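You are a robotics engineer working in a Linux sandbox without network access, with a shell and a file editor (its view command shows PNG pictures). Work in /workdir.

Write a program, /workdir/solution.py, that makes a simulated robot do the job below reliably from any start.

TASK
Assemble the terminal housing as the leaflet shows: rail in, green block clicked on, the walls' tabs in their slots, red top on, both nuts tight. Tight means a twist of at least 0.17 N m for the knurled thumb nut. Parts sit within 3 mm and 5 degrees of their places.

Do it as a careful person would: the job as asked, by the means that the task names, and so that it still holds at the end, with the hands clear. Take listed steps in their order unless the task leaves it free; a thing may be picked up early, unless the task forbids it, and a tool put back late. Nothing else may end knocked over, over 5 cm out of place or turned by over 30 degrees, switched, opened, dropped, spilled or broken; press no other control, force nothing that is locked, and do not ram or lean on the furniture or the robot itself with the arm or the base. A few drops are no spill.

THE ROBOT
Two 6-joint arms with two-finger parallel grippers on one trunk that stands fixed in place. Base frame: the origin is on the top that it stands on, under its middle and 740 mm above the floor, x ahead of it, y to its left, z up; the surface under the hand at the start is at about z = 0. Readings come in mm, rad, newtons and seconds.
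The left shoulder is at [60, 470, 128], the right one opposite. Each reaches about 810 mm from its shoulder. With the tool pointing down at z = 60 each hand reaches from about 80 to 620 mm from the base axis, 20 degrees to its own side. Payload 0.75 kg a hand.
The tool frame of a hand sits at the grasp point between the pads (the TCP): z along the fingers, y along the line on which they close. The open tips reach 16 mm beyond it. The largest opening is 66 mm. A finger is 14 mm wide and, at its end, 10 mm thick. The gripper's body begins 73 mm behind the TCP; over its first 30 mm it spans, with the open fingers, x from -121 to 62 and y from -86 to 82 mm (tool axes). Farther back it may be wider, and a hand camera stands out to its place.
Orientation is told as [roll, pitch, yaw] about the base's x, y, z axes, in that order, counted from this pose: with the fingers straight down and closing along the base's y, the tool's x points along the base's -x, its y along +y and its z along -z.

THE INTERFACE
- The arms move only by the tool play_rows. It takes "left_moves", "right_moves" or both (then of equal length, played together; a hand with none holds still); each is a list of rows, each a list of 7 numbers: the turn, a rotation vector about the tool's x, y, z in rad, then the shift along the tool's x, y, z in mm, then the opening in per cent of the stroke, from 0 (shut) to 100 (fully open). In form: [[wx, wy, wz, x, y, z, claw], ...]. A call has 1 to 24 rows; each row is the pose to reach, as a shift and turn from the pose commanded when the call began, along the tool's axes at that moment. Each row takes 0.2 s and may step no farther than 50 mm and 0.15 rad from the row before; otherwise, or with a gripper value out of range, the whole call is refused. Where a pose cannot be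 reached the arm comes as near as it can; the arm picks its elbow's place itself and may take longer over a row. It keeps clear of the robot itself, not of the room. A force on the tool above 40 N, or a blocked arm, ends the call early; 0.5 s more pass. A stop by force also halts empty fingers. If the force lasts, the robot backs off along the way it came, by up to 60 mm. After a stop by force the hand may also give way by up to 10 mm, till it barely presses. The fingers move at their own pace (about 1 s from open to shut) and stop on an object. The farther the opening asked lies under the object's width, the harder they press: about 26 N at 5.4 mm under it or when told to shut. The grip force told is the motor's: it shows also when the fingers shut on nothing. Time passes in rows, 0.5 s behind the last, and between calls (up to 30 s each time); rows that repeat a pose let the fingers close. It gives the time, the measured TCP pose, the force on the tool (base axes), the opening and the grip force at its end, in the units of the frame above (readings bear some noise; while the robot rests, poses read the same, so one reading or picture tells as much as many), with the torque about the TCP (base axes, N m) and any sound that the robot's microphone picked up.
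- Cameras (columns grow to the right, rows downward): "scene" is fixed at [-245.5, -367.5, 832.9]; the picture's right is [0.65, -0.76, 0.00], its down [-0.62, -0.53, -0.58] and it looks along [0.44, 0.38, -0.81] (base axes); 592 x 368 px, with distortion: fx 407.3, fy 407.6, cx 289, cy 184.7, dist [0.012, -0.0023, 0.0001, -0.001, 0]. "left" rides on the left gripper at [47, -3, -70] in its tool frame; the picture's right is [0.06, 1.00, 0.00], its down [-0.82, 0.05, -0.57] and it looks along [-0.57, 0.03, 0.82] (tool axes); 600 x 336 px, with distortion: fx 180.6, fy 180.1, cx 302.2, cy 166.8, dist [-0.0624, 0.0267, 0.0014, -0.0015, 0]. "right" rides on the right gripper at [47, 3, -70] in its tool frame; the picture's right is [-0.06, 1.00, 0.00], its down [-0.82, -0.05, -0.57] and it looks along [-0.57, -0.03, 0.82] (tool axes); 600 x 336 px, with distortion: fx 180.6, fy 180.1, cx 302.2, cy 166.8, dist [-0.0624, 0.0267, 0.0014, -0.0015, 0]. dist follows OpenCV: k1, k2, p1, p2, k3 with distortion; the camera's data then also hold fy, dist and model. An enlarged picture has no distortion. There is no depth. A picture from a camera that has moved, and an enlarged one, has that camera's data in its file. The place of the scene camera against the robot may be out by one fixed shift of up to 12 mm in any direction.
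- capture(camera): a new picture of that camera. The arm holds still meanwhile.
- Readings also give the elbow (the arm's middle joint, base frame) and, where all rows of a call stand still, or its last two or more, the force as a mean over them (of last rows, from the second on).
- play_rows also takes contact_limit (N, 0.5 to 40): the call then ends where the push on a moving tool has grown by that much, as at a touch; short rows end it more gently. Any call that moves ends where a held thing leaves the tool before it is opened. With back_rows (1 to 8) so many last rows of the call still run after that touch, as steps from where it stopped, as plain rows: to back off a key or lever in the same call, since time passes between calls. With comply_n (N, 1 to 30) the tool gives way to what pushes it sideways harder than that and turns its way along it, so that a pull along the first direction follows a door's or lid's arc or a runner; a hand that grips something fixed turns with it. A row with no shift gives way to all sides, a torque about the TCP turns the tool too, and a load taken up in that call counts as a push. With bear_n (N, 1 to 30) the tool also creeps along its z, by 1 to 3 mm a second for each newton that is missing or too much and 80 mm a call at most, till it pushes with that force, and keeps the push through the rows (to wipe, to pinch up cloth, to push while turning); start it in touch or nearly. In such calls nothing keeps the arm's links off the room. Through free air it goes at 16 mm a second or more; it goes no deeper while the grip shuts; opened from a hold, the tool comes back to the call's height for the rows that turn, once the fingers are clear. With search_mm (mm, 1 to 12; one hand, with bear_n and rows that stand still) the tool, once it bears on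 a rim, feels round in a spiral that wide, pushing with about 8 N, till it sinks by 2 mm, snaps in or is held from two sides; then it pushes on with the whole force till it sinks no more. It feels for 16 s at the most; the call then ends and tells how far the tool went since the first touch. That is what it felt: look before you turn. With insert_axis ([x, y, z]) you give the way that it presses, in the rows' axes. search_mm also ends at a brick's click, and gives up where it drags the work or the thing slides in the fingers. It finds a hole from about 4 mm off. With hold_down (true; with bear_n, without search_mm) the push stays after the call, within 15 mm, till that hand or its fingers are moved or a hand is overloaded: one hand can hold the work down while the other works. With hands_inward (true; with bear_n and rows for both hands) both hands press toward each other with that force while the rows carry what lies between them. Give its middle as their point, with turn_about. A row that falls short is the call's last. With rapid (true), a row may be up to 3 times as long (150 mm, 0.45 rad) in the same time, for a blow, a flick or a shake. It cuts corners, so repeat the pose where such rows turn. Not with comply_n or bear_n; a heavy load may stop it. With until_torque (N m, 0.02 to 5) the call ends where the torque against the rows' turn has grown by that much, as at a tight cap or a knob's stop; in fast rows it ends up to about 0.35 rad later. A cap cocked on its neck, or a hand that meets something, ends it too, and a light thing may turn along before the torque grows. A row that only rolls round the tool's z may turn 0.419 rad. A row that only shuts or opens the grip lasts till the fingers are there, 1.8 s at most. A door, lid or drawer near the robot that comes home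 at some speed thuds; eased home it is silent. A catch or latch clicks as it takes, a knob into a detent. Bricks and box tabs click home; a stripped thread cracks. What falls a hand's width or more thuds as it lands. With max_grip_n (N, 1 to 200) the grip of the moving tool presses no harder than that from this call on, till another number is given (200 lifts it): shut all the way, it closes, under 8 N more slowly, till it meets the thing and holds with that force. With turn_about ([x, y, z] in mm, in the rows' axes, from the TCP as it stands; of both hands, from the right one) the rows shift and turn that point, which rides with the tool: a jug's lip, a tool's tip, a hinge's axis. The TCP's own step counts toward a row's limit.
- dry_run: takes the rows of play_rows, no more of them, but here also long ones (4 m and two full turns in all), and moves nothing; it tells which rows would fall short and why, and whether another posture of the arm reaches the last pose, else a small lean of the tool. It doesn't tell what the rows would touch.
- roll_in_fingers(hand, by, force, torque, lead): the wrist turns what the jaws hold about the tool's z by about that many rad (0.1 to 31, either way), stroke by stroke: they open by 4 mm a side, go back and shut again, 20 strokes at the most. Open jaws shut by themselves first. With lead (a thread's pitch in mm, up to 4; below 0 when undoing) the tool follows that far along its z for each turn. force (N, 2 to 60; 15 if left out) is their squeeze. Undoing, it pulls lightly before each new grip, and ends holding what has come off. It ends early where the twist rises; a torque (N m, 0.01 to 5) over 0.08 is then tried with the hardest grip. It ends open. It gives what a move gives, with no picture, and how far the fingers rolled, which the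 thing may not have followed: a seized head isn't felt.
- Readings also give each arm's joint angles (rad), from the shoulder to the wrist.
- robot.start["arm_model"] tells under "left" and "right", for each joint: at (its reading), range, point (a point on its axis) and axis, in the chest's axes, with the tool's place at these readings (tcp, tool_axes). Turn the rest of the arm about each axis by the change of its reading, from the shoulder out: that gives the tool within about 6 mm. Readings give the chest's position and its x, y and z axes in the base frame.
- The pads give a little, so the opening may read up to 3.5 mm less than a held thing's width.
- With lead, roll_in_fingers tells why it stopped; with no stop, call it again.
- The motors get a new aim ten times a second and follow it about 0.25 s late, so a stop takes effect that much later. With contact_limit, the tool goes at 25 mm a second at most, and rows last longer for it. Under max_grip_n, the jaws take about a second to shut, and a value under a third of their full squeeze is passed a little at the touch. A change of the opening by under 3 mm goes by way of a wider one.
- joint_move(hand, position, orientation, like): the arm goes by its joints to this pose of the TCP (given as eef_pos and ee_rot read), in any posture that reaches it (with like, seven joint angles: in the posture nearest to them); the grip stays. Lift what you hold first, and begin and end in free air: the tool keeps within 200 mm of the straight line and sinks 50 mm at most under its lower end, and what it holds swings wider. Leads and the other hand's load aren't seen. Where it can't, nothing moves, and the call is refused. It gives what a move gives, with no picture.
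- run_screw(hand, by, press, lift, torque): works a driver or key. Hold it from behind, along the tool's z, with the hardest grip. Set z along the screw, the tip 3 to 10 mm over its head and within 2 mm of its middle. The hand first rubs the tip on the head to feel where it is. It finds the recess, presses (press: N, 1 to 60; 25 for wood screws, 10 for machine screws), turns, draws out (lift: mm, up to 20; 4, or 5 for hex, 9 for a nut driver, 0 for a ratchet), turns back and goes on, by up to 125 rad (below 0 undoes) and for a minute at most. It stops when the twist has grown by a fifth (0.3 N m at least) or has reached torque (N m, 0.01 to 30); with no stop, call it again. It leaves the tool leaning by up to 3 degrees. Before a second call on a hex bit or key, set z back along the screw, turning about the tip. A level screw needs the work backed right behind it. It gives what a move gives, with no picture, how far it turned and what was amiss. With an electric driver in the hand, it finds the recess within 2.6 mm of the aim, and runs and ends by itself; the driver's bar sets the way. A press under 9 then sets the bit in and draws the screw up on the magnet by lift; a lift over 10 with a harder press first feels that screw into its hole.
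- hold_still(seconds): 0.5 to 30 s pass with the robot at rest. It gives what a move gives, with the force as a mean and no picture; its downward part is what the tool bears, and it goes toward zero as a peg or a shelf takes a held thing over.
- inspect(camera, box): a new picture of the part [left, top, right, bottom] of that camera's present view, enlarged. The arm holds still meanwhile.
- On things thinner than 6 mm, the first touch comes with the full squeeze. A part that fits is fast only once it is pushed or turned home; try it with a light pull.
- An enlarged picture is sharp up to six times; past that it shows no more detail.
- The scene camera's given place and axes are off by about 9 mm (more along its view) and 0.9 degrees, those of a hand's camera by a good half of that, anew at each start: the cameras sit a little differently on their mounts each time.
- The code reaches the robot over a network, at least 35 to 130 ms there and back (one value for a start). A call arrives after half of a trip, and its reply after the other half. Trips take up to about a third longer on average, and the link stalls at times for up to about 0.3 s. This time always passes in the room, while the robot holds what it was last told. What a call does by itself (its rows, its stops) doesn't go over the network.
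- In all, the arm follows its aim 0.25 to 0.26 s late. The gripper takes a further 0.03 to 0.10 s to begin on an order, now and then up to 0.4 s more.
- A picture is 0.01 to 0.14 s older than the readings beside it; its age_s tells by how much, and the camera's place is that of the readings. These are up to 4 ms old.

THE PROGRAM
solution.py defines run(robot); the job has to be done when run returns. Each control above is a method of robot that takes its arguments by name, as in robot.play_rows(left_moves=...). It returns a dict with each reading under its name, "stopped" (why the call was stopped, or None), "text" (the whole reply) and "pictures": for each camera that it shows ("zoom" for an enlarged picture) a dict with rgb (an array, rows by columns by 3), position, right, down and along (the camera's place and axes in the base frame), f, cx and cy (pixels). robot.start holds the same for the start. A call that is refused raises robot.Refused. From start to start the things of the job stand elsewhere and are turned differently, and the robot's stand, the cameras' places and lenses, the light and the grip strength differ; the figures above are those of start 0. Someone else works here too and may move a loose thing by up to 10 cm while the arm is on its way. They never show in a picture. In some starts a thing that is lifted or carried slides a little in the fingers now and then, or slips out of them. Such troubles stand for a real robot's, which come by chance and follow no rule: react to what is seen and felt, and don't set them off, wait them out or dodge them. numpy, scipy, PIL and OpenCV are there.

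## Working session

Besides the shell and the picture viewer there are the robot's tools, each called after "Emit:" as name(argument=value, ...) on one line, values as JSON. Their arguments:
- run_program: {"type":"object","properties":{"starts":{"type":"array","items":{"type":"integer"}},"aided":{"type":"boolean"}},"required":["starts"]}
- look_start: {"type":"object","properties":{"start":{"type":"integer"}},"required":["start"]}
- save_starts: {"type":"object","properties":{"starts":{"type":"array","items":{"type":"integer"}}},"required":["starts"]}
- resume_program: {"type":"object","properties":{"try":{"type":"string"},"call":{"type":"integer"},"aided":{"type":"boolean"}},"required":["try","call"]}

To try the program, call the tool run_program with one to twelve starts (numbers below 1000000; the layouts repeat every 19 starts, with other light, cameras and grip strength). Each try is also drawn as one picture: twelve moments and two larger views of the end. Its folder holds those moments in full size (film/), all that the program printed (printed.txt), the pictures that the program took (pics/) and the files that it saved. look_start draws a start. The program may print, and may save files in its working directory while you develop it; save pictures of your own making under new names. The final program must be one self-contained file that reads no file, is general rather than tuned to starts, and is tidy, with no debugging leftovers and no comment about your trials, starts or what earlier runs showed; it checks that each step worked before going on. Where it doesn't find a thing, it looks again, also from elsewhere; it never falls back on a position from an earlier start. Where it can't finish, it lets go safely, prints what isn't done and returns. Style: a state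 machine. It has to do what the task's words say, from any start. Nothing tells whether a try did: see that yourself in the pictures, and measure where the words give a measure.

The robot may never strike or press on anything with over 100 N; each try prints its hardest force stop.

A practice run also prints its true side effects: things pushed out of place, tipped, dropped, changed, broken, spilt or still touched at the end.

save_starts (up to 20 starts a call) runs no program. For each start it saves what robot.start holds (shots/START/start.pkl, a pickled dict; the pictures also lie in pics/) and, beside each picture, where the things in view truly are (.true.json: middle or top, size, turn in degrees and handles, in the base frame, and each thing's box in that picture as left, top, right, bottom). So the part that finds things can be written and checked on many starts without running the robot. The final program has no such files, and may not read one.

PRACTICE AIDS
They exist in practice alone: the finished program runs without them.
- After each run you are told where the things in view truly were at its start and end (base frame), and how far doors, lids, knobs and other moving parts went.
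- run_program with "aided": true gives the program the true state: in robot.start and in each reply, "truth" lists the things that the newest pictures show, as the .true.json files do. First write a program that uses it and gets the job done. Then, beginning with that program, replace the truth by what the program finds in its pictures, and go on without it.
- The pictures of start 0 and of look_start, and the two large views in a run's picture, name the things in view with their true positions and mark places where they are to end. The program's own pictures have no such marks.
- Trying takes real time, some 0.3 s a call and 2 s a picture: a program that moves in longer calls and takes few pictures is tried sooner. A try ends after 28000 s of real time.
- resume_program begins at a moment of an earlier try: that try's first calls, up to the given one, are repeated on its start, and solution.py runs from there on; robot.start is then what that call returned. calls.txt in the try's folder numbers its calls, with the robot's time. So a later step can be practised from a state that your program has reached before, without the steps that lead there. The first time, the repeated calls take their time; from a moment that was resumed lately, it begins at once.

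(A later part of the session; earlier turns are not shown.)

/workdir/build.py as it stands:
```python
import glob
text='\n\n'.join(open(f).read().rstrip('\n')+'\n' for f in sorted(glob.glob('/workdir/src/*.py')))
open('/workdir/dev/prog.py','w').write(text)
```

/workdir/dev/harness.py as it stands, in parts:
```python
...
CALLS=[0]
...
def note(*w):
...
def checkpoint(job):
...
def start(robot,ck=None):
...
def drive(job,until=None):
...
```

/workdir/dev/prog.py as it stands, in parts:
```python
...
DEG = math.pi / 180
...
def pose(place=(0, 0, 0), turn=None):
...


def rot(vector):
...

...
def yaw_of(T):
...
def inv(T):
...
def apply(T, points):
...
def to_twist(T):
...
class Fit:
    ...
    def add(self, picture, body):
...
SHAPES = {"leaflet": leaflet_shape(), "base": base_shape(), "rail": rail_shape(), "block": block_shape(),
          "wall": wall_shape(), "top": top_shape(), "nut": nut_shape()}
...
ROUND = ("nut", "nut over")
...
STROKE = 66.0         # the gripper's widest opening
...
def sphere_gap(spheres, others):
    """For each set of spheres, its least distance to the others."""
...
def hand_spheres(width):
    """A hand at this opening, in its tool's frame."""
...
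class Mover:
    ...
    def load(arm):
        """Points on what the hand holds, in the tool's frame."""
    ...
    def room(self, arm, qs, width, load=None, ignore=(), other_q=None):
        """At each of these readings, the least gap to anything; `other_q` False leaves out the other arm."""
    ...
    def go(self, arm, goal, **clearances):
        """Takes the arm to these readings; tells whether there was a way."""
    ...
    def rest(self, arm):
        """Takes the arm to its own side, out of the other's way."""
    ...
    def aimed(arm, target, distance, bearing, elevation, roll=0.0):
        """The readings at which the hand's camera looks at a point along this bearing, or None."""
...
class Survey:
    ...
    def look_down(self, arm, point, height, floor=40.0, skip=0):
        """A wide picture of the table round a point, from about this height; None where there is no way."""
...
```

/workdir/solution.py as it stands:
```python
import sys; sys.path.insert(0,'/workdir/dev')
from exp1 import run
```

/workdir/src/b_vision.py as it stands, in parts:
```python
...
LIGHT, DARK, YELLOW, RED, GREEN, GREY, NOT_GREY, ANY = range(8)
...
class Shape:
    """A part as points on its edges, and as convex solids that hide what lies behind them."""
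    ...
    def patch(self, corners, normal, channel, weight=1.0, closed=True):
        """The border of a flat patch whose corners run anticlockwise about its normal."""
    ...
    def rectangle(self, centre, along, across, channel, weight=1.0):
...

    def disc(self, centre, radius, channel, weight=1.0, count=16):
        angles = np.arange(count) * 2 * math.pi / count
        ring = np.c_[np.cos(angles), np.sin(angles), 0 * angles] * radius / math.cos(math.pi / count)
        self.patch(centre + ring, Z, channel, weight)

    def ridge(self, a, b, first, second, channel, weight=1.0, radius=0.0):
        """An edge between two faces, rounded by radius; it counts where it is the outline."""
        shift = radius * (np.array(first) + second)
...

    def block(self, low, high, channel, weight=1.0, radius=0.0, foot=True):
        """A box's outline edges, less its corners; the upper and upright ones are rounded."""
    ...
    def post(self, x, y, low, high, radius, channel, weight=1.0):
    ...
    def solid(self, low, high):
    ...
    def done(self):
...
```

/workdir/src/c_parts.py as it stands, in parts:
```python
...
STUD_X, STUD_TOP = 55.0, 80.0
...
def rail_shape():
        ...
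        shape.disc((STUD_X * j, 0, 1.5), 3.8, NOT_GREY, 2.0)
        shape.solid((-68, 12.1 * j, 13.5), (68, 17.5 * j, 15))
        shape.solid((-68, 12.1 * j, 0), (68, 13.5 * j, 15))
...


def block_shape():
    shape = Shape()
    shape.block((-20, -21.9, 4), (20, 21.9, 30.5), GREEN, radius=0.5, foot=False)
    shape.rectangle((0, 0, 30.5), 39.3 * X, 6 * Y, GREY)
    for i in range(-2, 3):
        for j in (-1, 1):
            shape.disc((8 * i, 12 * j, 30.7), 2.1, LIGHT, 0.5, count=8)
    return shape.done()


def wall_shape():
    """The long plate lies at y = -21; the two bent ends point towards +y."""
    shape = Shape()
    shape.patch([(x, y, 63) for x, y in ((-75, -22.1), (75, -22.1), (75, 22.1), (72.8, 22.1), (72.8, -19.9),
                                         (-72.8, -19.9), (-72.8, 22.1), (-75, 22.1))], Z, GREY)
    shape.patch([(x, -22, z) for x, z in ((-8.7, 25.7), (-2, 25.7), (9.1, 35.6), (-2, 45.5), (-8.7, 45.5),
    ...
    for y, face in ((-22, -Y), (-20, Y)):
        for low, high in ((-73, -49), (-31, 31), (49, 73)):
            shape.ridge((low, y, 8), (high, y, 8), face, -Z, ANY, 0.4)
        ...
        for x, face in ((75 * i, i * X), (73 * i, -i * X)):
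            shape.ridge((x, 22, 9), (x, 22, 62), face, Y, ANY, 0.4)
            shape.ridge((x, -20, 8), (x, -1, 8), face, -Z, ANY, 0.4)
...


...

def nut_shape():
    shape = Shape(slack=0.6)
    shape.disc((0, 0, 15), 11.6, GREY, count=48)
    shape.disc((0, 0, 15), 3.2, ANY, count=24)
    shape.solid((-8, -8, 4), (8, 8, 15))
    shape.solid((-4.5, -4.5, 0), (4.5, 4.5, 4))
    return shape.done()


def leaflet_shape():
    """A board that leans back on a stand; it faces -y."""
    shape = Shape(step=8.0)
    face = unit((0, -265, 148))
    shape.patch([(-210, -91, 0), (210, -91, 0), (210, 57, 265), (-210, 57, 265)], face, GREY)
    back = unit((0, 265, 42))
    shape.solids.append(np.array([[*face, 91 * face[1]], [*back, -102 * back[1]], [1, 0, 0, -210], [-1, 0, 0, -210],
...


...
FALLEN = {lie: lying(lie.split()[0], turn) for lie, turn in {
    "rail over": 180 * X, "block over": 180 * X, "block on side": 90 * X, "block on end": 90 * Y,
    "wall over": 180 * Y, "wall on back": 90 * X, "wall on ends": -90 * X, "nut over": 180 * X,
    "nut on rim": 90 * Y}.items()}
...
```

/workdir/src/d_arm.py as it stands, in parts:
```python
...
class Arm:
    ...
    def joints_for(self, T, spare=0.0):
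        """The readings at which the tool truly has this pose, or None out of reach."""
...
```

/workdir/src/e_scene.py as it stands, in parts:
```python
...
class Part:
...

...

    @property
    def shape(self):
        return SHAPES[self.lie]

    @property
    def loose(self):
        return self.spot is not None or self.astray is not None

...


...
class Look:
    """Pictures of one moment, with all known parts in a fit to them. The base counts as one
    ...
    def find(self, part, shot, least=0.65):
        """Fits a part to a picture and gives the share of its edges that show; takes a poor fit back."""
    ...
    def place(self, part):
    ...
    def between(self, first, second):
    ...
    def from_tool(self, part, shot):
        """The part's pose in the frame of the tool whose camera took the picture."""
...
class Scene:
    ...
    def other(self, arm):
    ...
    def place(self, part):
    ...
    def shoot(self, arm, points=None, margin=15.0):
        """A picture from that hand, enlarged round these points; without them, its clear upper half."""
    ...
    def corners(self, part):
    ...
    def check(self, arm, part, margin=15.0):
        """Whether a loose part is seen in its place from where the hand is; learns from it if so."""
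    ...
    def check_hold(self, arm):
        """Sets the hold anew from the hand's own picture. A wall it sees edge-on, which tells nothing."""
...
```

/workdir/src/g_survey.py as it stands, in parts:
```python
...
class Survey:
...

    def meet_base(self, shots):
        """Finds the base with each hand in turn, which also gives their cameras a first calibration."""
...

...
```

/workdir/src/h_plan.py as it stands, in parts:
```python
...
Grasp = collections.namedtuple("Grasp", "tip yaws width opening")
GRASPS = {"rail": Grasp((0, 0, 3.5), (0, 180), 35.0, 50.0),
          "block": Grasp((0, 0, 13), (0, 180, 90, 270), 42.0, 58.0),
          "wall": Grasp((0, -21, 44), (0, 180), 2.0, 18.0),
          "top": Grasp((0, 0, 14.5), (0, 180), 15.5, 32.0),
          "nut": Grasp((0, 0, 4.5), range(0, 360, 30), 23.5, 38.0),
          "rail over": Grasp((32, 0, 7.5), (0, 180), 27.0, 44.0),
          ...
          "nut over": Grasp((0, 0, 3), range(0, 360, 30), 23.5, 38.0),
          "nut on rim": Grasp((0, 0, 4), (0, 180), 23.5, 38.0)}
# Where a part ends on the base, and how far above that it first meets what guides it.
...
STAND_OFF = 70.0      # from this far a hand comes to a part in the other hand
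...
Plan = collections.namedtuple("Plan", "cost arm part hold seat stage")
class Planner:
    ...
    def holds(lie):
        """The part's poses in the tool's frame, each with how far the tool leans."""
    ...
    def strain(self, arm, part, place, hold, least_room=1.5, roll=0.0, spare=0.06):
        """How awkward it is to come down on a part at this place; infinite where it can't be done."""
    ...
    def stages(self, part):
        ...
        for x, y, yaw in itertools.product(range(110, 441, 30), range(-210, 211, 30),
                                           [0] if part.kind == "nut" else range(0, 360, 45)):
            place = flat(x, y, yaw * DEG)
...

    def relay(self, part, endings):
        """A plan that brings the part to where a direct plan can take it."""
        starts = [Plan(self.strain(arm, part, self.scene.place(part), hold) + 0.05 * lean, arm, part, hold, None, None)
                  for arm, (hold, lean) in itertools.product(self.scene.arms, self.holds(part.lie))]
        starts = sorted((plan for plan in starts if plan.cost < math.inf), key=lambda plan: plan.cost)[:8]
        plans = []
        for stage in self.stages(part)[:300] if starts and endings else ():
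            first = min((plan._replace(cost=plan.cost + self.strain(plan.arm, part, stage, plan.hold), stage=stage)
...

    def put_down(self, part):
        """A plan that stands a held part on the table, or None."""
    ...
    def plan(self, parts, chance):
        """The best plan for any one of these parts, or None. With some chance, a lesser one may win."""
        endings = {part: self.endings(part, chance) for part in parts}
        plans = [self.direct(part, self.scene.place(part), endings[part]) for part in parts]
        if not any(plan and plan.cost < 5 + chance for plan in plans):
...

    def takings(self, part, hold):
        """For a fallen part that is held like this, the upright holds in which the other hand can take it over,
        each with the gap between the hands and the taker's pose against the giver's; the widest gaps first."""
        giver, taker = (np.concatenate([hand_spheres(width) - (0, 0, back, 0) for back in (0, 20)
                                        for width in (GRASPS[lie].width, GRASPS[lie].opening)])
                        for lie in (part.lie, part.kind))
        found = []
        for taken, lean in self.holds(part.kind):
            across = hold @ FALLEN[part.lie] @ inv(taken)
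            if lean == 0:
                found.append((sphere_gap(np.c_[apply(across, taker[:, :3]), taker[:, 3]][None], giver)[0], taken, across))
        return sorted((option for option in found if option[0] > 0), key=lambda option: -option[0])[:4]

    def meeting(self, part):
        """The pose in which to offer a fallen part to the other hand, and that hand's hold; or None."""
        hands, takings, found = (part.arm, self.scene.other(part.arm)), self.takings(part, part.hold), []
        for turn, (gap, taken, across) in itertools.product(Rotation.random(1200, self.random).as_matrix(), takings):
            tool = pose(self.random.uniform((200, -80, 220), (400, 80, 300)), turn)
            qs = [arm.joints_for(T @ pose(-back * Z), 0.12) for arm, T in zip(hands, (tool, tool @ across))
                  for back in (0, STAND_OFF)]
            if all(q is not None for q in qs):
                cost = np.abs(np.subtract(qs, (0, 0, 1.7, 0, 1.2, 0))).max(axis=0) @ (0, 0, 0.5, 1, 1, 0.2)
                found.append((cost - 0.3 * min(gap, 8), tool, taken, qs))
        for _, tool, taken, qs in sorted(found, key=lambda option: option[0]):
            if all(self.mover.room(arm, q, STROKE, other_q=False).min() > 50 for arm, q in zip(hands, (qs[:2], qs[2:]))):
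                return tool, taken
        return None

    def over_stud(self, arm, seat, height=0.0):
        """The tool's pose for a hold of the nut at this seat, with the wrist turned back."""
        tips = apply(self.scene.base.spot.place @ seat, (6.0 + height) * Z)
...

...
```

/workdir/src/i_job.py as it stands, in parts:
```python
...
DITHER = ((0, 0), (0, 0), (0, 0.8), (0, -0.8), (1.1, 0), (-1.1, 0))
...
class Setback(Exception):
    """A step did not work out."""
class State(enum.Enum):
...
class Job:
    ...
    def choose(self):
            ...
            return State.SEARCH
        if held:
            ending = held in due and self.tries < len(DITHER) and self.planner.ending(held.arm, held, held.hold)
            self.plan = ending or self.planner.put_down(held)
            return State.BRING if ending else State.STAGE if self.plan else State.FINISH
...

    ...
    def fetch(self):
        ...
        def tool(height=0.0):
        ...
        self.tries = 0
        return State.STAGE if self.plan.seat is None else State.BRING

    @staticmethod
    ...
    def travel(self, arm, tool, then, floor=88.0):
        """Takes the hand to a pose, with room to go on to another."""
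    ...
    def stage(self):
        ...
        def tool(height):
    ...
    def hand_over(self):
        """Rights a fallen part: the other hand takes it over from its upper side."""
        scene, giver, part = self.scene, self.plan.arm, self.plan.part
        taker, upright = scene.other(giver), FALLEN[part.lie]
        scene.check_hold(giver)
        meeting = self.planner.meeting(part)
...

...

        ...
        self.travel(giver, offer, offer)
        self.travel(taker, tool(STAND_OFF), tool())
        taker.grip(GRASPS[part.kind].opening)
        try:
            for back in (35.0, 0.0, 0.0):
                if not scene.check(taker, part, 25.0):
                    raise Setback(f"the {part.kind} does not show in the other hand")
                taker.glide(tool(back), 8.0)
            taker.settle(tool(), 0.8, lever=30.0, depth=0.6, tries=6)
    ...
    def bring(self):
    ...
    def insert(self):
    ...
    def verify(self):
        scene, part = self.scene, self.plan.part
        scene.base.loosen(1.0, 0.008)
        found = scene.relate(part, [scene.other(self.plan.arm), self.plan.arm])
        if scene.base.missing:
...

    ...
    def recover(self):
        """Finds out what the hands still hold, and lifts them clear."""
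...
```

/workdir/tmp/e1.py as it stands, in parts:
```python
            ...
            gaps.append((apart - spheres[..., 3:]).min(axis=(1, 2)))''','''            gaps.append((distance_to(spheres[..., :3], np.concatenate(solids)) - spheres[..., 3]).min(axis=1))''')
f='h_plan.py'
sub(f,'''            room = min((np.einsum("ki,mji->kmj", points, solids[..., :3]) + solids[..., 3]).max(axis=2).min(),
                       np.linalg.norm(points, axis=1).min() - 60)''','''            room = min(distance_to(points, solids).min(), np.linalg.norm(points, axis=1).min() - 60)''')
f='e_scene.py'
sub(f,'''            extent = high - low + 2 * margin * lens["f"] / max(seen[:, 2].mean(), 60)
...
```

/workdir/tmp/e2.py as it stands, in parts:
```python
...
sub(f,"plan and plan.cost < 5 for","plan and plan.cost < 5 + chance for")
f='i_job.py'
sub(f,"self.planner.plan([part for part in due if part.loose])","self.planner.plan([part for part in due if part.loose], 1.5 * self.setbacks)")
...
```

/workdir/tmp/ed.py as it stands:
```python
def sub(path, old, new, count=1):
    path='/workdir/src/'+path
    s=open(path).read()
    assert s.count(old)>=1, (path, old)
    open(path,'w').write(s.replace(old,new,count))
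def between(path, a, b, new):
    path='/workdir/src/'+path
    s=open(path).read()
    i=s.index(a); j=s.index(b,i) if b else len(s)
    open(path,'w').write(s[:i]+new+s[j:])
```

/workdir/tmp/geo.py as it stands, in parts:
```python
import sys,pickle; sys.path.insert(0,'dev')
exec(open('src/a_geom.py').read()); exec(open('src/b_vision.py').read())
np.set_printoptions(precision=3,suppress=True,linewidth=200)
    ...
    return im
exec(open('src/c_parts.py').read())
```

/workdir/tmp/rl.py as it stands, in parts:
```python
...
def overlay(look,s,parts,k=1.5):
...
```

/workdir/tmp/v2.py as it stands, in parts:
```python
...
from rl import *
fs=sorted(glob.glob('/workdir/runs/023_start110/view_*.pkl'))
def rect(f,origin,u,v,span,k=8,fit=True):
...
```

View /workdir/tmp/v1.png

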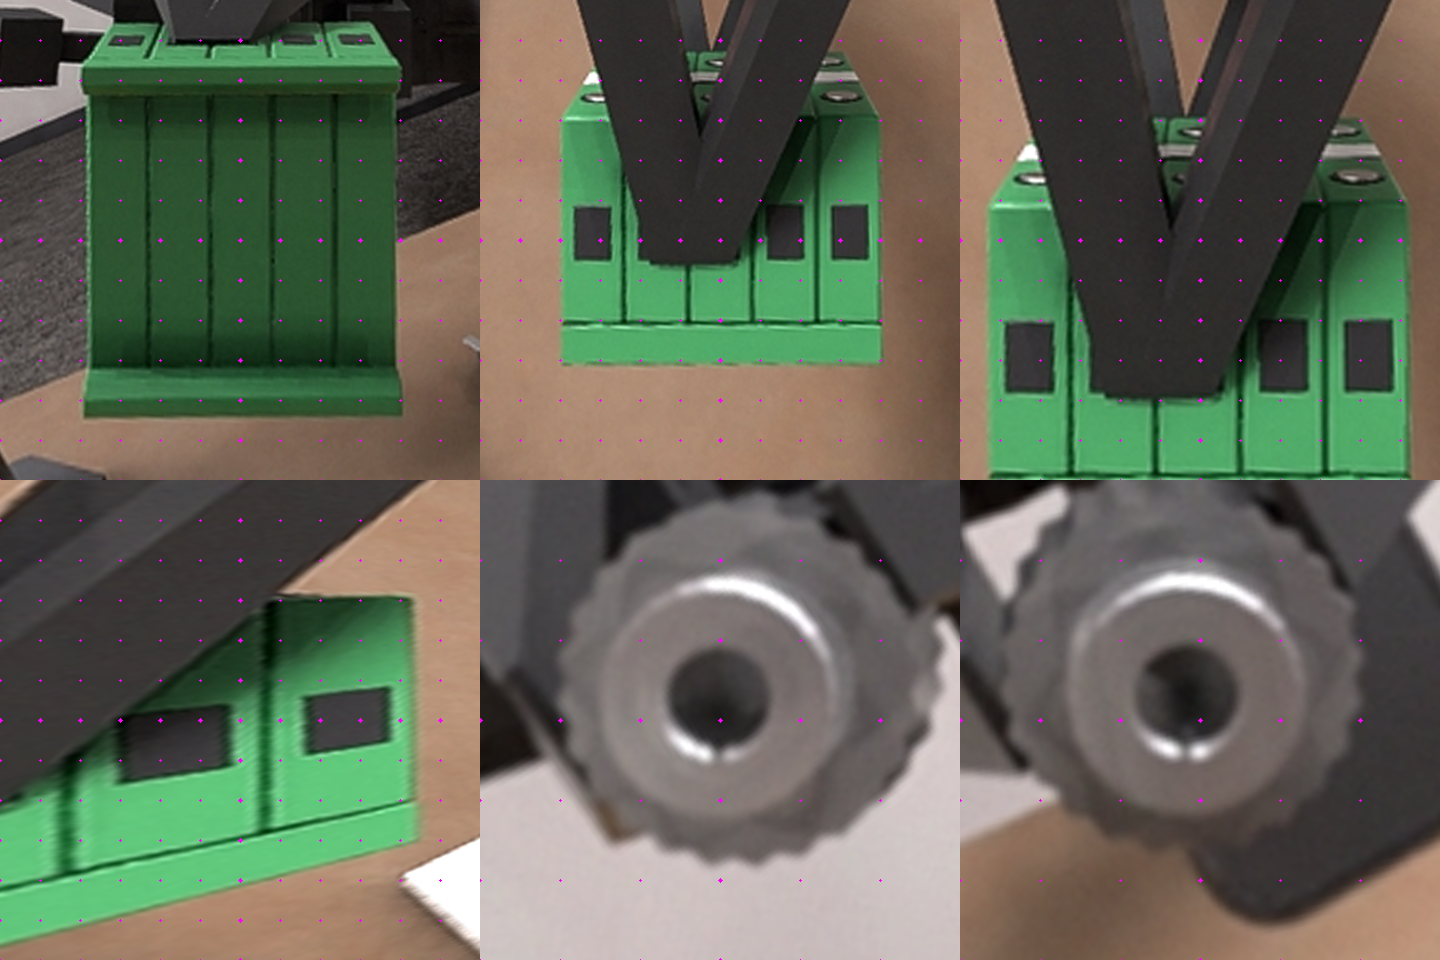

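```bash
cd /workdir && python3 - <<'E'
import sys; sys.path.insert(0,'tmp')
from ed import *
between('b_vision.py','    def disc(self','    def ridge(self','''    def disc(self, centre, radius, channel, weight=1.0, count=16, up=1):
        angles = up * np.arange(count) * 2 * math.pi / count
        ring = np.c_[np.cos(angles), np.sin(angles), 0 * angles] * radius / math.cos(math.pi / count)
        self.patch(centre + ring, up * Z, channel, weight)

''')
sub('c_parts.py','''        shape.solid((-68, 12.1 * j, 13.5)''','''        shape.disc((STUD_X * j, 0, 0), 3.8, ANY, 2.0, up=-1)
        shape.patch([(68 * j, 17.5 * j, 13.5), (-68 * j, 17.5 * j, 13.5)][::-1], -Z, GREY, closed=False)
        shape.patch([(68 * j, 13 * j, 0), (68 * j, -13 * j, 0)], -Z, GREY, closed=False)
        shape.ridge((-68, 13.5 * j, 0), (68, 13.5 * j, 0), -Z, j * Y, ANY, 0.3, radius=1.0)
        shape.solid((-68, 12.1 * j, 13.5)''')
between('c_parts.py','def block_shape','def wall_shape','''def block_shape():
    shape = Shape()
    shape.block((-20, -21.9, 4.5), (20, 21.9, 30.5), GREEN, radius=0.5, foot=False)
    shape.rectangle((0, 0, 30.5), 39.3 * X, 6 * Y, GREY)
    for j in (-1, 1):
        for i in range(-2, 3):
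            shape.disc((8 * i, 12 * j, 30.7), 2.1, LIGHT, 0.5, count=8)
            shape.rectangle((8 * i, 21.9 * j, 16), 6.8 * Z, 4.6 * j * X, DARK, 0.5)
        shape.ridge((-19.5, 21.9 * j, 0), (19.5, 21.9 * j, 0), j * Y, -Z, GREEN)
        shape.ridge((20 * j, -18, 4.5), (20 * j, 18, 4.5), j * X, -Z, GREEN)
        shape.solid((-20, 18.7 * j, 0.3), (20, 21.7 * j, 4.5))
    return shape.done()


''')
sub('c_parts.py','''        for low, high in ((-73, -49)''','''        shape.ridge((-73, y, 63), (73, y, 63), face, Z, ANY, 0.4)
        for low, high in ((-73, -49)''')
sub('c_parts.py','''            shape.ridge((x, 22, 9)''','''            shape.ridge((x, -20, 63), (x, 21, 63), face, Z, ANY, 0.4)
            shape.ridge((x, 22, 9)''')
between('c_parts.py','def nut_shape','def leaflet_shape','''def nut_shape():
    shape = Shape(slack=0.6)
    shape.disc((0, 0, 15), 11.6, GREY, count=48)
    shape.disc((0, 0, 15), 3.2, ANY, count=24)
    shape.disc((0, 0, 4.5), 11.6, GREY, count=48, up=-1)
    shape.disc((0, 0, 0), 7.3, ANY, count=32, up=-1)
    shape.disc((0, 0, 0), 3.2, ANY, count=24, up=-1)
    shape.post(0, 0, 5.5, 14.5, 11.7, GREY)
    shape.post(0, 0, 0.5, 3.5, 7.5, GREY)
    shape.solid((-8, -8, 4.5), (8, 8, 15))
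    shape.solid((-5, -5, 0), (5, 5, 4.5))
    return shape.done()


''')
sub('h_plan.py','"nut on rim": Grasp((0, 0, 4)','"nut on rim": Grasp((0, 0, 3)')
sub('h_plan.py','''    def relay(self, part, endings):
        """A plan that brings the part to where a direct plan can take it."""
        starts = [Plan(self.strain(arm, part, self.scene.place(part), hold) + 0.05 * lean, arm, part, hold, None, None)
                  for arm, (hold, lean) in itertools.product(self.scene.arms, self.holds(part.lie))]
        starts = sorted((plan for plan in starts if plan.cost < math.inf), key=lambda plan: plan.cost)[:8]
        plans = []
''','''    def starts(self, part):
        """All plans that take the part up, the best first."""
        plans = [Plan(self.strain(arm, part, self.scene.place(part), hold) + 0.05 * lean, arm, part, hold, None, None)
                 for arm, (hold, lean) in itertools.product(self.scene.arms, self.holds(part.lie))]
        return sorted((plan for plan in plans if plan.cost < math.inf), key=lambda plan: plan.cost)

    def righting(self, part):
        """A plan that takes up a fallen part so that the other hand can take it over."""
        return next((plan for plan in self.starts(part) if self.takings(part, plan.hold)), None)

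    def relay(self, part, endings):
        """A plan that brings the part to where a direct plan can take it."""
        starts, plans = self.starts(part)[:8], []
''')
sub('h_plan.py','''        endings = {part: self.endings(part, chance) for part in parts}
''','''        fallen = next(filter(None, (self.righting(part) for part in parts if part.fallen)), None)
        if fallen:
            return fallen
        parts = [part for part in parts if not part.fallen]
        endings = {part: self.endings(part, chance) for part in parts}
''')
sub('e_scene.py','''    @property
    def loose(self):''','''    @property
    def fallen(self):
        return self.lie != self.kind

    @property
    def loose(self):''')
sub('i_job.py','''        if held:
            ending = held in due and self.tries < len(DITHER) and self.planner.ending(held.arm, held, held.hold)
''','''        if held and held.fallen and self.tries < len(DITHER):
            return State.HAND_OVER
        if held:
            ending = held in due and self.tries < len(DITHER) and self.planner.ending(held.arm, held, held.hold)
''')
sub('i_job.py','''        return State.STAGE if self.plan.seat is None else State.BRING
''','''        return State.HAND_OVER if part.fallen else State.STAGE if self.plan.seat is None else State.BRING
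''')
sub('i_job.py','''                if not scene.check(taker, part, 25.0):
                    raise Setback(f"the {part.kind} does not show in the other hand")
''','''                scene.check(taker, part, 25.0)
''')
sub('i_job.py','''        scene, giver, part = self.scene, self.plan.arm, self.plan.part
        taker, upright = scene.other(giver), FALLEN[part.lie]
''','''        scene, part = self.scene, self.plan.part
        giver, taker, upright = part.arm, scene.other(part.arm), FALLEN[part.lie]
''')
sub('g_survey.py','''    def meet_base(self''','''    def close_views(self, arms, point, size):
        """Enlarged pictures of what lies round a point: one from above, and two aslant from different sides."""
        shots, sights = [], []
        around = point + np.array(list(itertools.product((-size, size), (-size, size), (0, 40))))
        for elevations in ((80, 68), (50, 60), (50, 60)):
            for arm, elevation, aside in itertools.product(arms, elevations, (0, 50, -50, 100, -100)):
                bearing = math.atan2(*(point - arm.shoulder)[1::-1]) + aside * DEG
                sight = rot(Z * bearing) @ rot(Y * elevation * DEG) @ X
                q = self.mover.aimed(arm, point, 290.0, bearing, elevation * DEG)
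                if (q is not None and all(sight @ other < math.cos(25 * DEG) for other in sights[:1])
                        and all(sight @ other < math.cos(45 * DEG) for other in sights[1:])
                        and self.mover.room(arm, q, STROKE, other_q=False)[0] > 25
                        and self.mover.bring(arm, q, floor=100.0)):
                    shots.append(self.scene.shoot(arm, around, 0.0))
                    sights.append(sight)
                    break
        return shots

    def meet_base(self''')
E
python3 build.py; python3 tmp/gap.py | sed 's/np.float64//g' | cut -c1-150
cat > tmp/v3.py <<'E'
import sys; sys.path.insert(0,'/workdir/tmp')
from rl import *
ims=[]
for f in sorted(glob.glob('/workdir/runs/023_start110/view_*.pkl')):
    job,s=pickle.load(open(f,'rb'))
    part=next(p for p in job.scene.parts if p.arm)
    look=Look(job.scene,s); share=look.find(part,s,0.)
    print(f[-7:],part.kind,round(share,2),to_twist(inv(job.scene.place(part))@s.arm.tool(s.q)@look.from_tool(part,s))*[1,1,1,57,57,57])
    ims.append(overlay(look,s,[part],1.)[20:320,100:500])
while len(ims)%4: ims.append(ims[0]*0)
cv2.imwrite('/workdir/tmp/v1.png',np.vstack([np.hstack(ims[i:i+4]) for i in range(0,len(ims),4)]))
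E
python3 tmp/v3.py
```

```text
rail over [[-68.0, -18.0, 0.0], [68.0, 18.0, 19.0]] {(0, 0): (14.0), (0, 14): (16.3), (14, 0): (16.3), (14, 14): (19.6), (28, 0): (18.4), (28, 14): (2
block over [[-20.0, -22.0, 0.0], [20.0, 22.0, 31.0]] {(0, 0): (23.1), (0, 14): (22.0), (14, 0): (22.0), (14, 14): (21.6), (28, 0): (20.2), (28, 14): (
block on side [[-20.0, -15.0, 0.0], [20.0, 15.0, 44.0]] {(0, 0): (9.4), (0, 14): (5.3), (14, 0): (12.2), (14, 14): (9.2), (28, 0): (13.7), (28, 14): (
block on end [[-15.0, -22.0, 0.0], [15.0, 22.0, 40.0]] {(0, 0): (10.9), (0, 14): (6.2), (14, 0): (13.8), (14, 14): (10.8), (28, 0): (15.5), (28, 14): 
wall over [[-75.0, -22.0, 0.0], [75.0, 22.0, 63.0]] {(0, 0): (19.0), (0, 14): (19.8), (14, 0): (19.8), (14, 14): (21.7), (28, 0): (20.4), (28, 14): (2
wall on back [[-75.0, -32.0, 0.0], [75.0, 32.0, 44.0]] {(0, 0): (46.9), (0, 14): (51.6), (14, 0): (49.6), (14, 14): (53.9), (28, 0): (50.8), (28, 14):
wall on ends [[-75.0, -32.0, 0.0], [75.0, 32.0, 44.0]] {(0, 0): (17.3), (0, 14): (28.6), (14, 0): (28.0), (14, 14): (40.0), (28, 0): (34.9), (28, 14):
nut over [[-12.0, -12.0, 0.0], [12.0, 12.0, 15.0]] {(0, 0): (9.6), (14, 0): (9.0), (28, 0): (7.8)}
nut on rim [[-8.0, -12.0, 0.0], [8.0, 12.0, 23.0]] {(0, 0): (0.0), (14, 0): (3.0), (28, 0): (5.3)}
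082.pkl block 1.0 [-0.  -0.5  0.9 -0.2  0.2  0.1]
084.pkl block 1.0 [-0.6 -0.2  0.5 -0.2  1.   0.5]
092.pkl block 1.0 [-0.5 -1.   0.5  0.2  0.3  0. ]
094.pkl block 0.85 [ 0.1 -1.2  1.1 -0.4  0.2  0.3]
122.pkl rail 0.51 [ 0.9 -2.3  3.2  1.8 -0.   0.2]
124.pkl rail 0.83 [-0.5 -0.2  1.1  0.2  2.  -0.2]
158.pkl nut 0.71 [ 0.3  1.7 -1.3  0.6  0.3  0. ]
160.pkl nut 0.83 [-0.8  1.4  0.4  0.  -0.1 -0. ]
191.pkl wall 0.93 [-0.6 -0.8  1.3  0.5  0.6  0.1]
193.pkl wall 0.91 [-0.1 -0.7  2.   0.3  0.6 -0.2]
```

View /workdir/tmp/v1.png

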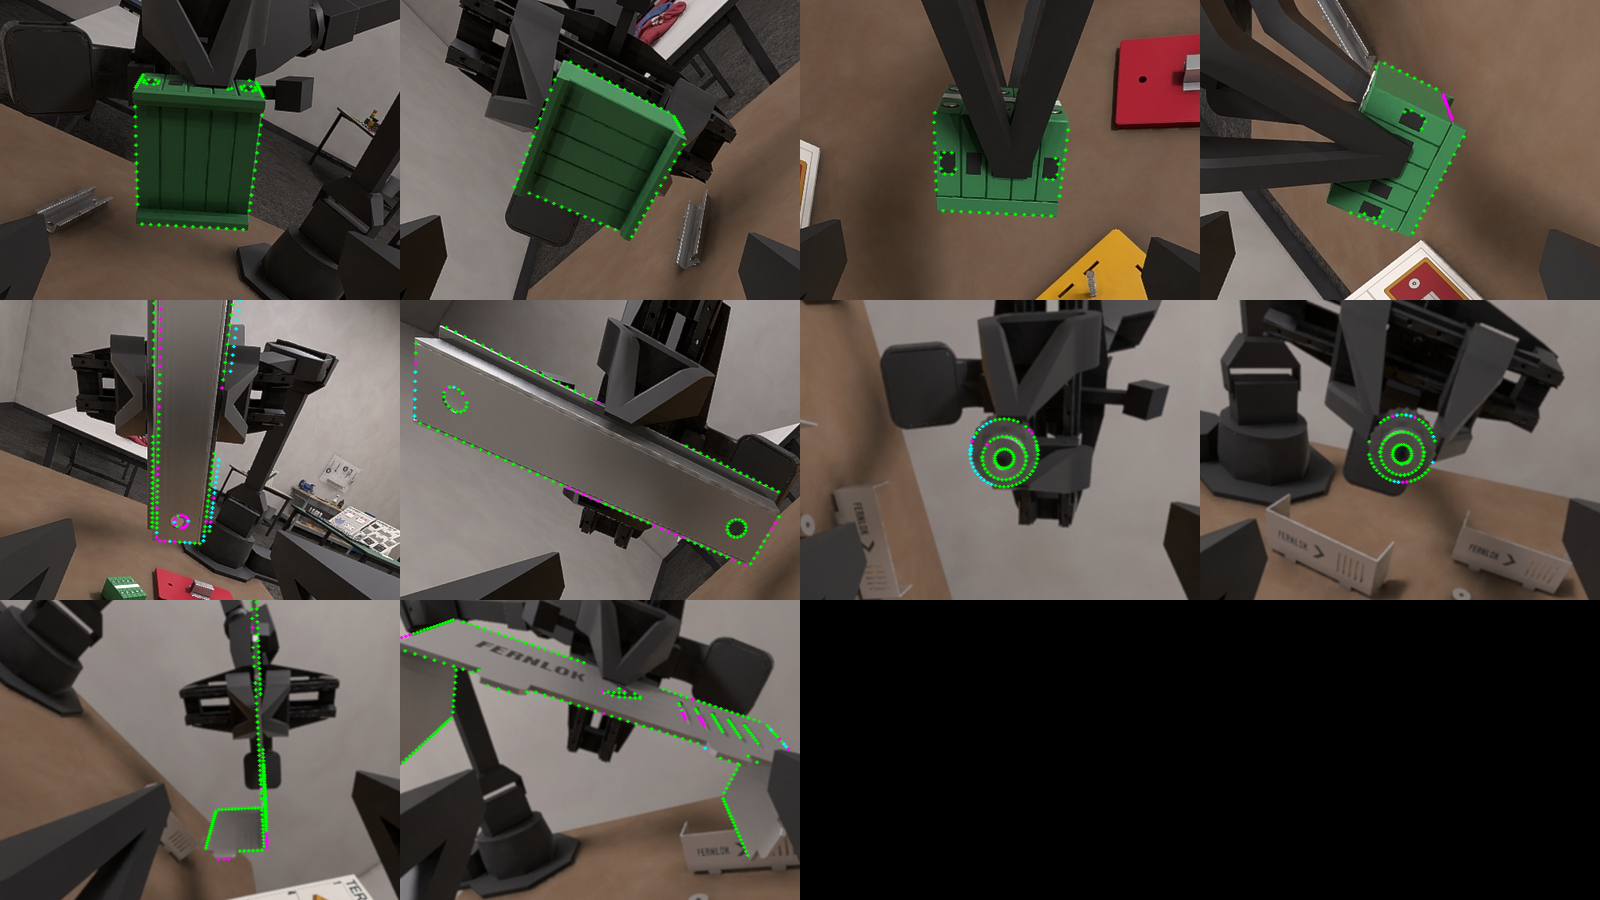

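```bash
cd /workdir && python3 - <<'E'
import sys; sys.path.insert(0,'tmp')
from ed import *
sub('h_plan.py','[0] if part.kind == "nut" else range(0, 360, 45)','[0] if part.lie in ROUND else range(0, 360, 45)')
E
python3 build.py
cat > dev/exp2.py <<'E'
from harness import *
def lay(job,part,lie):
    kind=part.kind
    FALLEN[kind]=inv(FALLEN[lie]); part.kind=lie
    try:
        job.plan=job.planner.righting(part); note('reverse',lie,job.plan.arm.name)
        job.fetch(); job.hand_over()
    finally:
        part.kind=kind; del FALLEN[kind]
    job.plan=job.planner.put_down(part); job.stage(); job.mover.rest(job.plan.arm)
def photos(job,part):
    point=job.scene.place(part)[:3,3]*(1,1,0); arms=sorted(job.scene.arms,key=lambda a:np.linalg.norm(a.shoulder-point))
    wide=[job.finder.look_down(arms[0],point+(30,-20,0),350.,floor=110.)]
    close=job.finder.close_views(arms,point,np.linalg.norm(SHAPES[part.kind].corners[0])+25)
    pickle.dump((job,job.scene.parts.index(part),wide,close),open(f'lie_{CALLS[0]:03d}_{part.lie.replace(" ","_")}.pkl','wb'))
    note('photos',part.lie,len(close),point,yaw_of(job.scene.place(part))/DEG)
def right(job,part):
    job.plan=job.planner.righting(part); note('forward',part.lie,job.plan.arm.name)
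    job.fetch(); job.hand_over(); job.scene.check_hold(part.arm)
    job.plan=job.planner.put_down(part); job.stage(); job.mover.rest(job.plan.arm)
def run(robot):
    job=start(robot); drive(job,lambda j:j.calibrated); done=set()
    for lie in FALLEN:
        part=next(p for p in job.scene.parts if p.kind==lie.split()[0])
        if part.fallen or part.missing: continue
        try:
            lay(job,part,lie); photos(job,part); right(job,part)
            if part.kind not in done: photos(job,part); done.add(part.kind)
        except Exception:
            note(traceback.format_exc()); checkpoint(job)
            job.recover()
            for a in job.scene.arms:
                if a.held: job.plan=job.planner.put_down(a.held); job.stage()
                job.mover.rest(a)
E
echo "import sys; sys.path.insert(0,'/workdir/dev')
from exp2 import run" > solution.py
```

```text
(no output)
```

Emit:
run_program(starts=[110], aided=true)

```text
start 110: the program ran to its end; ended at 760 s after 351 calls; force stops 0; side effects: none; picture: runs/024_start110/film.png
truly, at the start (base frame, mm): slotted housing base middle [237.0, 9.0, 40.0], turned 134.0 degrees; top hat rail middle [413.0, -433.0, 10.0], turned 69.0 degrees; bent housing wall middle [197.0, 270.0, 32.0], turned -22.0 degrees; bent housing wall middle [441.0, 329.0, 32.0], turned -13.0 degrees; housing top middle [175.0, -245.0, 15.0], turned -3.0 degrees; terminal block middle [314.0, -172.0, 16.0], turned 30.0 degrees; knurled thumb nut middle [371.0, 245.0, 8.0], turned -92.0 degrees; knurled thumb nut middle [471.0, 40.0, 8.0], turned 80.0 degrees; housing leaflet middle [675.0, 8.0, 133.0], turned -89.0 degrees
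truly, at the end (base frame, mm): slotted housing base middle [237.0, 9.0, 40.0], turned 134.0 degrees; top hat rail middle [161.0, -90.0, 10.0], turned 135.0 degrees; bent housing wall middle [224.0, 210.0, 32.0], turned -45.0 degrees; bent housing wall middle [441.0, 329.0, 32.0], turned -13.0 degrees; housing top middle [175.0, -245.0, 15.0], turned -3.0 degrees; terminal block middle [134.0, 121.0, 16.0], turned 134.0 degrees; knurled thumb nut middle [371.0, 245.0, 8.0], turned -92.0 degrees; knurled thumb nut middle [401.0, 1.0, 8.0], turned 81.0 degrees
```

```bash
cd /workdir && grep -vE "settle|^ +File|^    " runs/024_start110/notes.txt | tail -n +27 | cut -c1-130
```

```text
63 reverse rail over right
66 check rail over right 0.99 [-0.3 -0.5 1.2 0.0 -0.0 0.0]
68 check rail over right 0.99 [0.0 -0.0 1.2 0.1 -0.0 0.0]
71 check rail over right 0.96 [0.1 0.1 0.9 0.0 -0.1 0.0]
72 grip 34.20 33.00 [-1.1 0.3 0.5]
74 hold rail over 0.93 [-0.1 0.0 -0.4 -0.5 -0.2 0.0]
85 check rail over left 0.92 [0.0 0.2 0.1 0.0 -0.0 0.0]
85 Traceback (most recent call last):
prog.Blocked: out of reach

93 hold rail 0.90 [-0.2 -0.2 0.1 -0.7 -0.1 -0.1]
96 staged -0.89
97 hold rail 0.93 [0.1 -0.2 -0.2 -0.4 0.2 -0.0]
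103 reverse block over right
105 check block over right 1.00 [0.2 -0.1 0.5 -0.0 -0.1 -0.2]
107 check block over right 1.00 [-0.0 -0.1 0.5 -0.0 -0.1 -0.0]
110 check block over right 1.00 [-0.3 0.4 0.4 -0.0 -0.1 -0.1]
112 grip 42.90 32.70 [0.0 -0.7 0.6]
114 hold block over 0.97 [-0.5 0.2 -0.6 0.3 -0.4 -0.1]
122 check block over left 0.87 [-0.7 0.2 0.3 0.0 0.2 0.7]
122 Traceback (most recent call last):
prog.Blocked: out of reach

129 hold block 0.94 [-0.4 -0.2 0.2 0.1 -0.0 0.5]
132 staged -0.95
133 hold block 0.98 [-0.0 -0.1 -0.1 0.0 -0.0 0.4]
139 reverse block on side left
141 check block on side left 1.00 [-0.2 -1.0 0.0 0.0 -0.0 -0.6]
143 check block on side left 1.00 [0.1 0.3 0.4 0.0 -0.0 0.0]
146 check block on side left 1.00 [0.6 -0.0 0.5 0.0 -0.0 0.0]
147 grip 43.00 32.90 [0.5 0.5 0.4]
149 hold block on side 0.97 [-0.1 -0.0 -0.6 -0.3 -0.2 0.1]
157 check block on side right 0.00 [-0.0 0.0 -0.0 -0.0 -0.0 -0.0]
157 Traceback (most recent call last):
prog.Blocked: out of reach

163 hold block 0.95 [-0.0 0.1 -0.1 -0.5 0.4 -0.0]
166 staged 0.67
167 hold block 0.98 [-0.1 0.1 0.1 -0.1 -0.2 0.1]
175 reverse block on end left
178 check block on end left 0.96 [-0.3 0.1 -0.2 -0.1 0.0 -0.3]
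180 check block on end left 0.95 [0.1 0.4 0.1 -0.1 -0.0 -0.0]
183 check block on end left 0.90 [0.0 -0.0 0.4 -0.0 -0.0 0.1]
184 grip 39.20 33.00 [-0.6 0.8 0.3]
186 hold block on end 0.94 [-0.1 0.1 -0.5 0.0 0.5 -0.2]
193 check block on end right 1.00 [-0.0 -0.0 0.1 0.1 0.0 0.5]
193 Traceback (most recent call last):
prog.Blocked: out of reach

199 hold block 0.93 [-0.2 0.1 0.1 -0.4 0.1 0.0]
202 staged 0.67
203 hold block 0.94 [0.1 0.0 -0.2 -0.0 0.5 0.4]
210 reverse wall over left
212 check wall over left 1.00 [0.3 -0.1 0.1 0.1 -0.0 -0.1]
214 check wall over left 1.00 [0.1 0.0 0.2 0.0 -0.0 0.0]
217 check wall over left 1.00 [0.2 -0.2 -0.0 -0.0 -0.0 -0.0]
219 grip 0.80 33.00 [-0.1 0.8 1.1]
221 hold wall over 0.98 [0.4 0.1 1.2 0.1 -0.2 0.1]
230 check wall over right 1.00 [2.0 1.3 2.4 0.3 0.2 -0.0]
230 Traceback (most recent call last):
prog.Blocked: out of reach

237 staged 0.84
244 reverse wall on back left
246 check wall on back left 1.00 [-2.1 -1.1 0.1 -0.0 -0.1 0.0]
248 check wall on back left 1.00 [-0.0 -0.2 0.2 0.0 -0.0 0.0]
251 check wall on back left 1.00 [0.1 0.3 -0.1 -0.0 -0.0 0.0]
253 grip 0.90 32.70 [0.3 -0.1 -0.1]
255 hold wall on back 0.98 [0.3 0.0 1.0 0.1 -0.2 0.1]
264 check wall on back right 0.00 [-0.0 0.0 -0.0 0.0 -0.0 0.0]
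264 Traceback (most recent call last):
prog.Blocked: out of reach

271 staged -0.35
278 reverse wall on ends left
280 check wall on ends left 1.00 [0.1 0.2 -0.1 0.0 0.0 -0.3]
282 check wall on ends left 1.00 [0.3 0.2 0.1 -0.0 -0.0 0.0]
285 check wall on ends left 0.95 [0.1 0.2 0.1 0.1 -0.0 0.0]
288 grip 1.10 33.20 [-0.0 0.4 0.4]
290 hold wall on ends 0.98 [0.3 0.1 1.1 0.1 -0.2 0.1]
298 check wall on ends right 0.00 [-0.0 0.0 -0.0 -0.0 -0.0 0.0]
298 Traceback (most recent call last):
prog.Blocked: out of reach

304 staged -0.61
311 reverse nut over left
313 check nut over left 0.98 [0.4 -0.3 0.3 -0.0 -0.0 0.0]
315 check nut over left 0.96 [0.4 -0.2 0.6 -0.0 -0.0 0.0]
318 check nut over left 0.98 [0.5 0.1 0.7 -0.0 -0.0 0.0]
321 grip 22.60 33.30 [-2.3 0.9 -0.3]
323 hold nut over 0.98 [-0.5 0.1 -0.6 0.1 0.0 -0.0]
331 check nut over right 0.00 [0.0 0.0 -0.0 0.0 0.0 0.0]
331 Traceback (most recent call last):
prog.Blocked: out of reach

337 hold nut 0.98 [0.0 0.1 -0.3 0.2 0.1 -0.1]
340 staged 0.71
341 hold nut 0.98 [0.1 0.1 -0.2 0.1 0.1 -0.0]
347 Traceback (most recent call last):
AttributeError: 'NoneType' object has no attribute 'arm'
```

```bash
cd /workdir && python3 - <<'E'
import sys; sys.path.insert(0,'tmp')
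from ed import *
sub('i_job.py','''        self.travel(taker, tool(STAND_OFF), tool())
''','''        goal = taker.joints_for(tool(STAND_OFF))
        if goal is None or not self.mover.go(taker, goal, floor=100.0):
            raise Setback(f"the {taker.name} hand finds no way")
''')
between('h_plan.py','    def takings(self','    def over_stud','''    def takings(self, part, hold):
        """For a fallen part that is held like this, the best upright holds in which the other hand can take it
        over, each with its cost and the taker's pose against the giver's."""
        giver, taker = (np.concatenate([hand_spheres(width) - (0, 0, back, 0) for back in (0, 20)
                                        for width in (GRASPS[lie].width, GRASPS[lie].opening)])
                        for lie in (part.lie, part.kind))
        found = []
        for taken, lean in self.holds(part.kind):
            across = hold @ FALLEN[part.lie] @ inv(taken)
            gap = sphere_gap(np.c_[apply(across, taker[:, :3]), taker[:, 3]][None], giver)[0]
            if gap > 2.5:
                found.append((0.1 * lean - 0.3 * min(gap, 8), taken, across))
        return sorted(found, key=lambda option: option[0])[:4]

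    def meeting(self, part):
        """The pose in which to offer a fallen part to the other hand, and that hand's hold; or None."""
        hands, takings, found = (part.arm, self.scene.other(part.arm)), self.takings(part, part.hold), []
        for turn, (cost, taken, across) in itertools.product(Rotation.random(1500, self.random).as_matrix(), takings):
            tool = pose(self.random.uniform((200, -80, 220), (400, 80, 300)), turn)
            qs = [arm.joints_for(T @ pose(-back * Z), 0.12) for arm, T in zip(hands, (tool, tool @ across))
                  for back in (0, STAND_OFF)]
            if all(q is not None for q in qs):
                strain = np.abs(np.subtract(qs, (0, 0, 1.7, 0, 1.2, 0))).max(axis=0) @ (0, 0, 0.5, 1, 1, 0.2)
                found.append((cost + strain, tool, taken, (qs[:2], qs[2:])))
        for _, tool, taken, ways in sorted(found, key=lambda option: option[0]):
            if all(self.mover.room(arm, qs, STROKE, other_q=False).min() > 50 for arm, qs in zip(hands, ways)):
                return tool, taken
        return None

''')
E
python3 build.py
```

```text
(no output)
```

Emit:
run_program(starts=[110], aided=true)

```text
start 110: the program ran to its end; ended at 1894 s after 937 calls; force stops 0; side effects: none; picture: runs/025_start110/film.png
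truly, at the start (base frame, mm): slotted housing base middle [237.0, 9.0, 40.0], turned 134.0 degrees; top hat rail middle [413.0, -433.0, 10.0], turned 69.0 degrees; bent housing wall middle [197.0, 270.0, 32.0], turned -22.0 degrees; bent housing wall middle [441.0, 329.0, 32.0], turned -13.0 degrees; housing top middle [175.0, -245.0, 15.0], turned -3.0 degrees; terminal block middle [314.0, -172.0, 16.0], turned 30.0 degrees; knurled thumb nut middle [371.0, 245.0, 8.0], turned -92.0 degrees; knurled thumb nut middle [471.0, 40.0, 8.0], turned 80.0 degrees; housing leaflet middle [675.0, 8.0, 133.0], turned -89.0 degrees
truly, at the end (base frame, mm): slotted housing base middle [237.0, 9.0, 40.0], turned 134.0 degrees; top hat rail middle [162.0, -90.0, 10.0], turned 135.0 degrees; bent housing wall middle [225.0, 180.0, 32.0], turned 179.0 degrees; bent housing wall middle [441.0, 329.0, 32.0], turned -13.0 degrees; housing top middle [175.0, -245.0, 15.0], turned -3.0 degrees; terminal block middle [102.0, 89.0, 16.0], turned 135.0 degrees; knurled thumb nut middle [371.0, 245.0, 8.0], turned -92.0 degrees; knurled thumb nut middle [302.0, 81.0, 11.0], turned 135.0 degrees
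```

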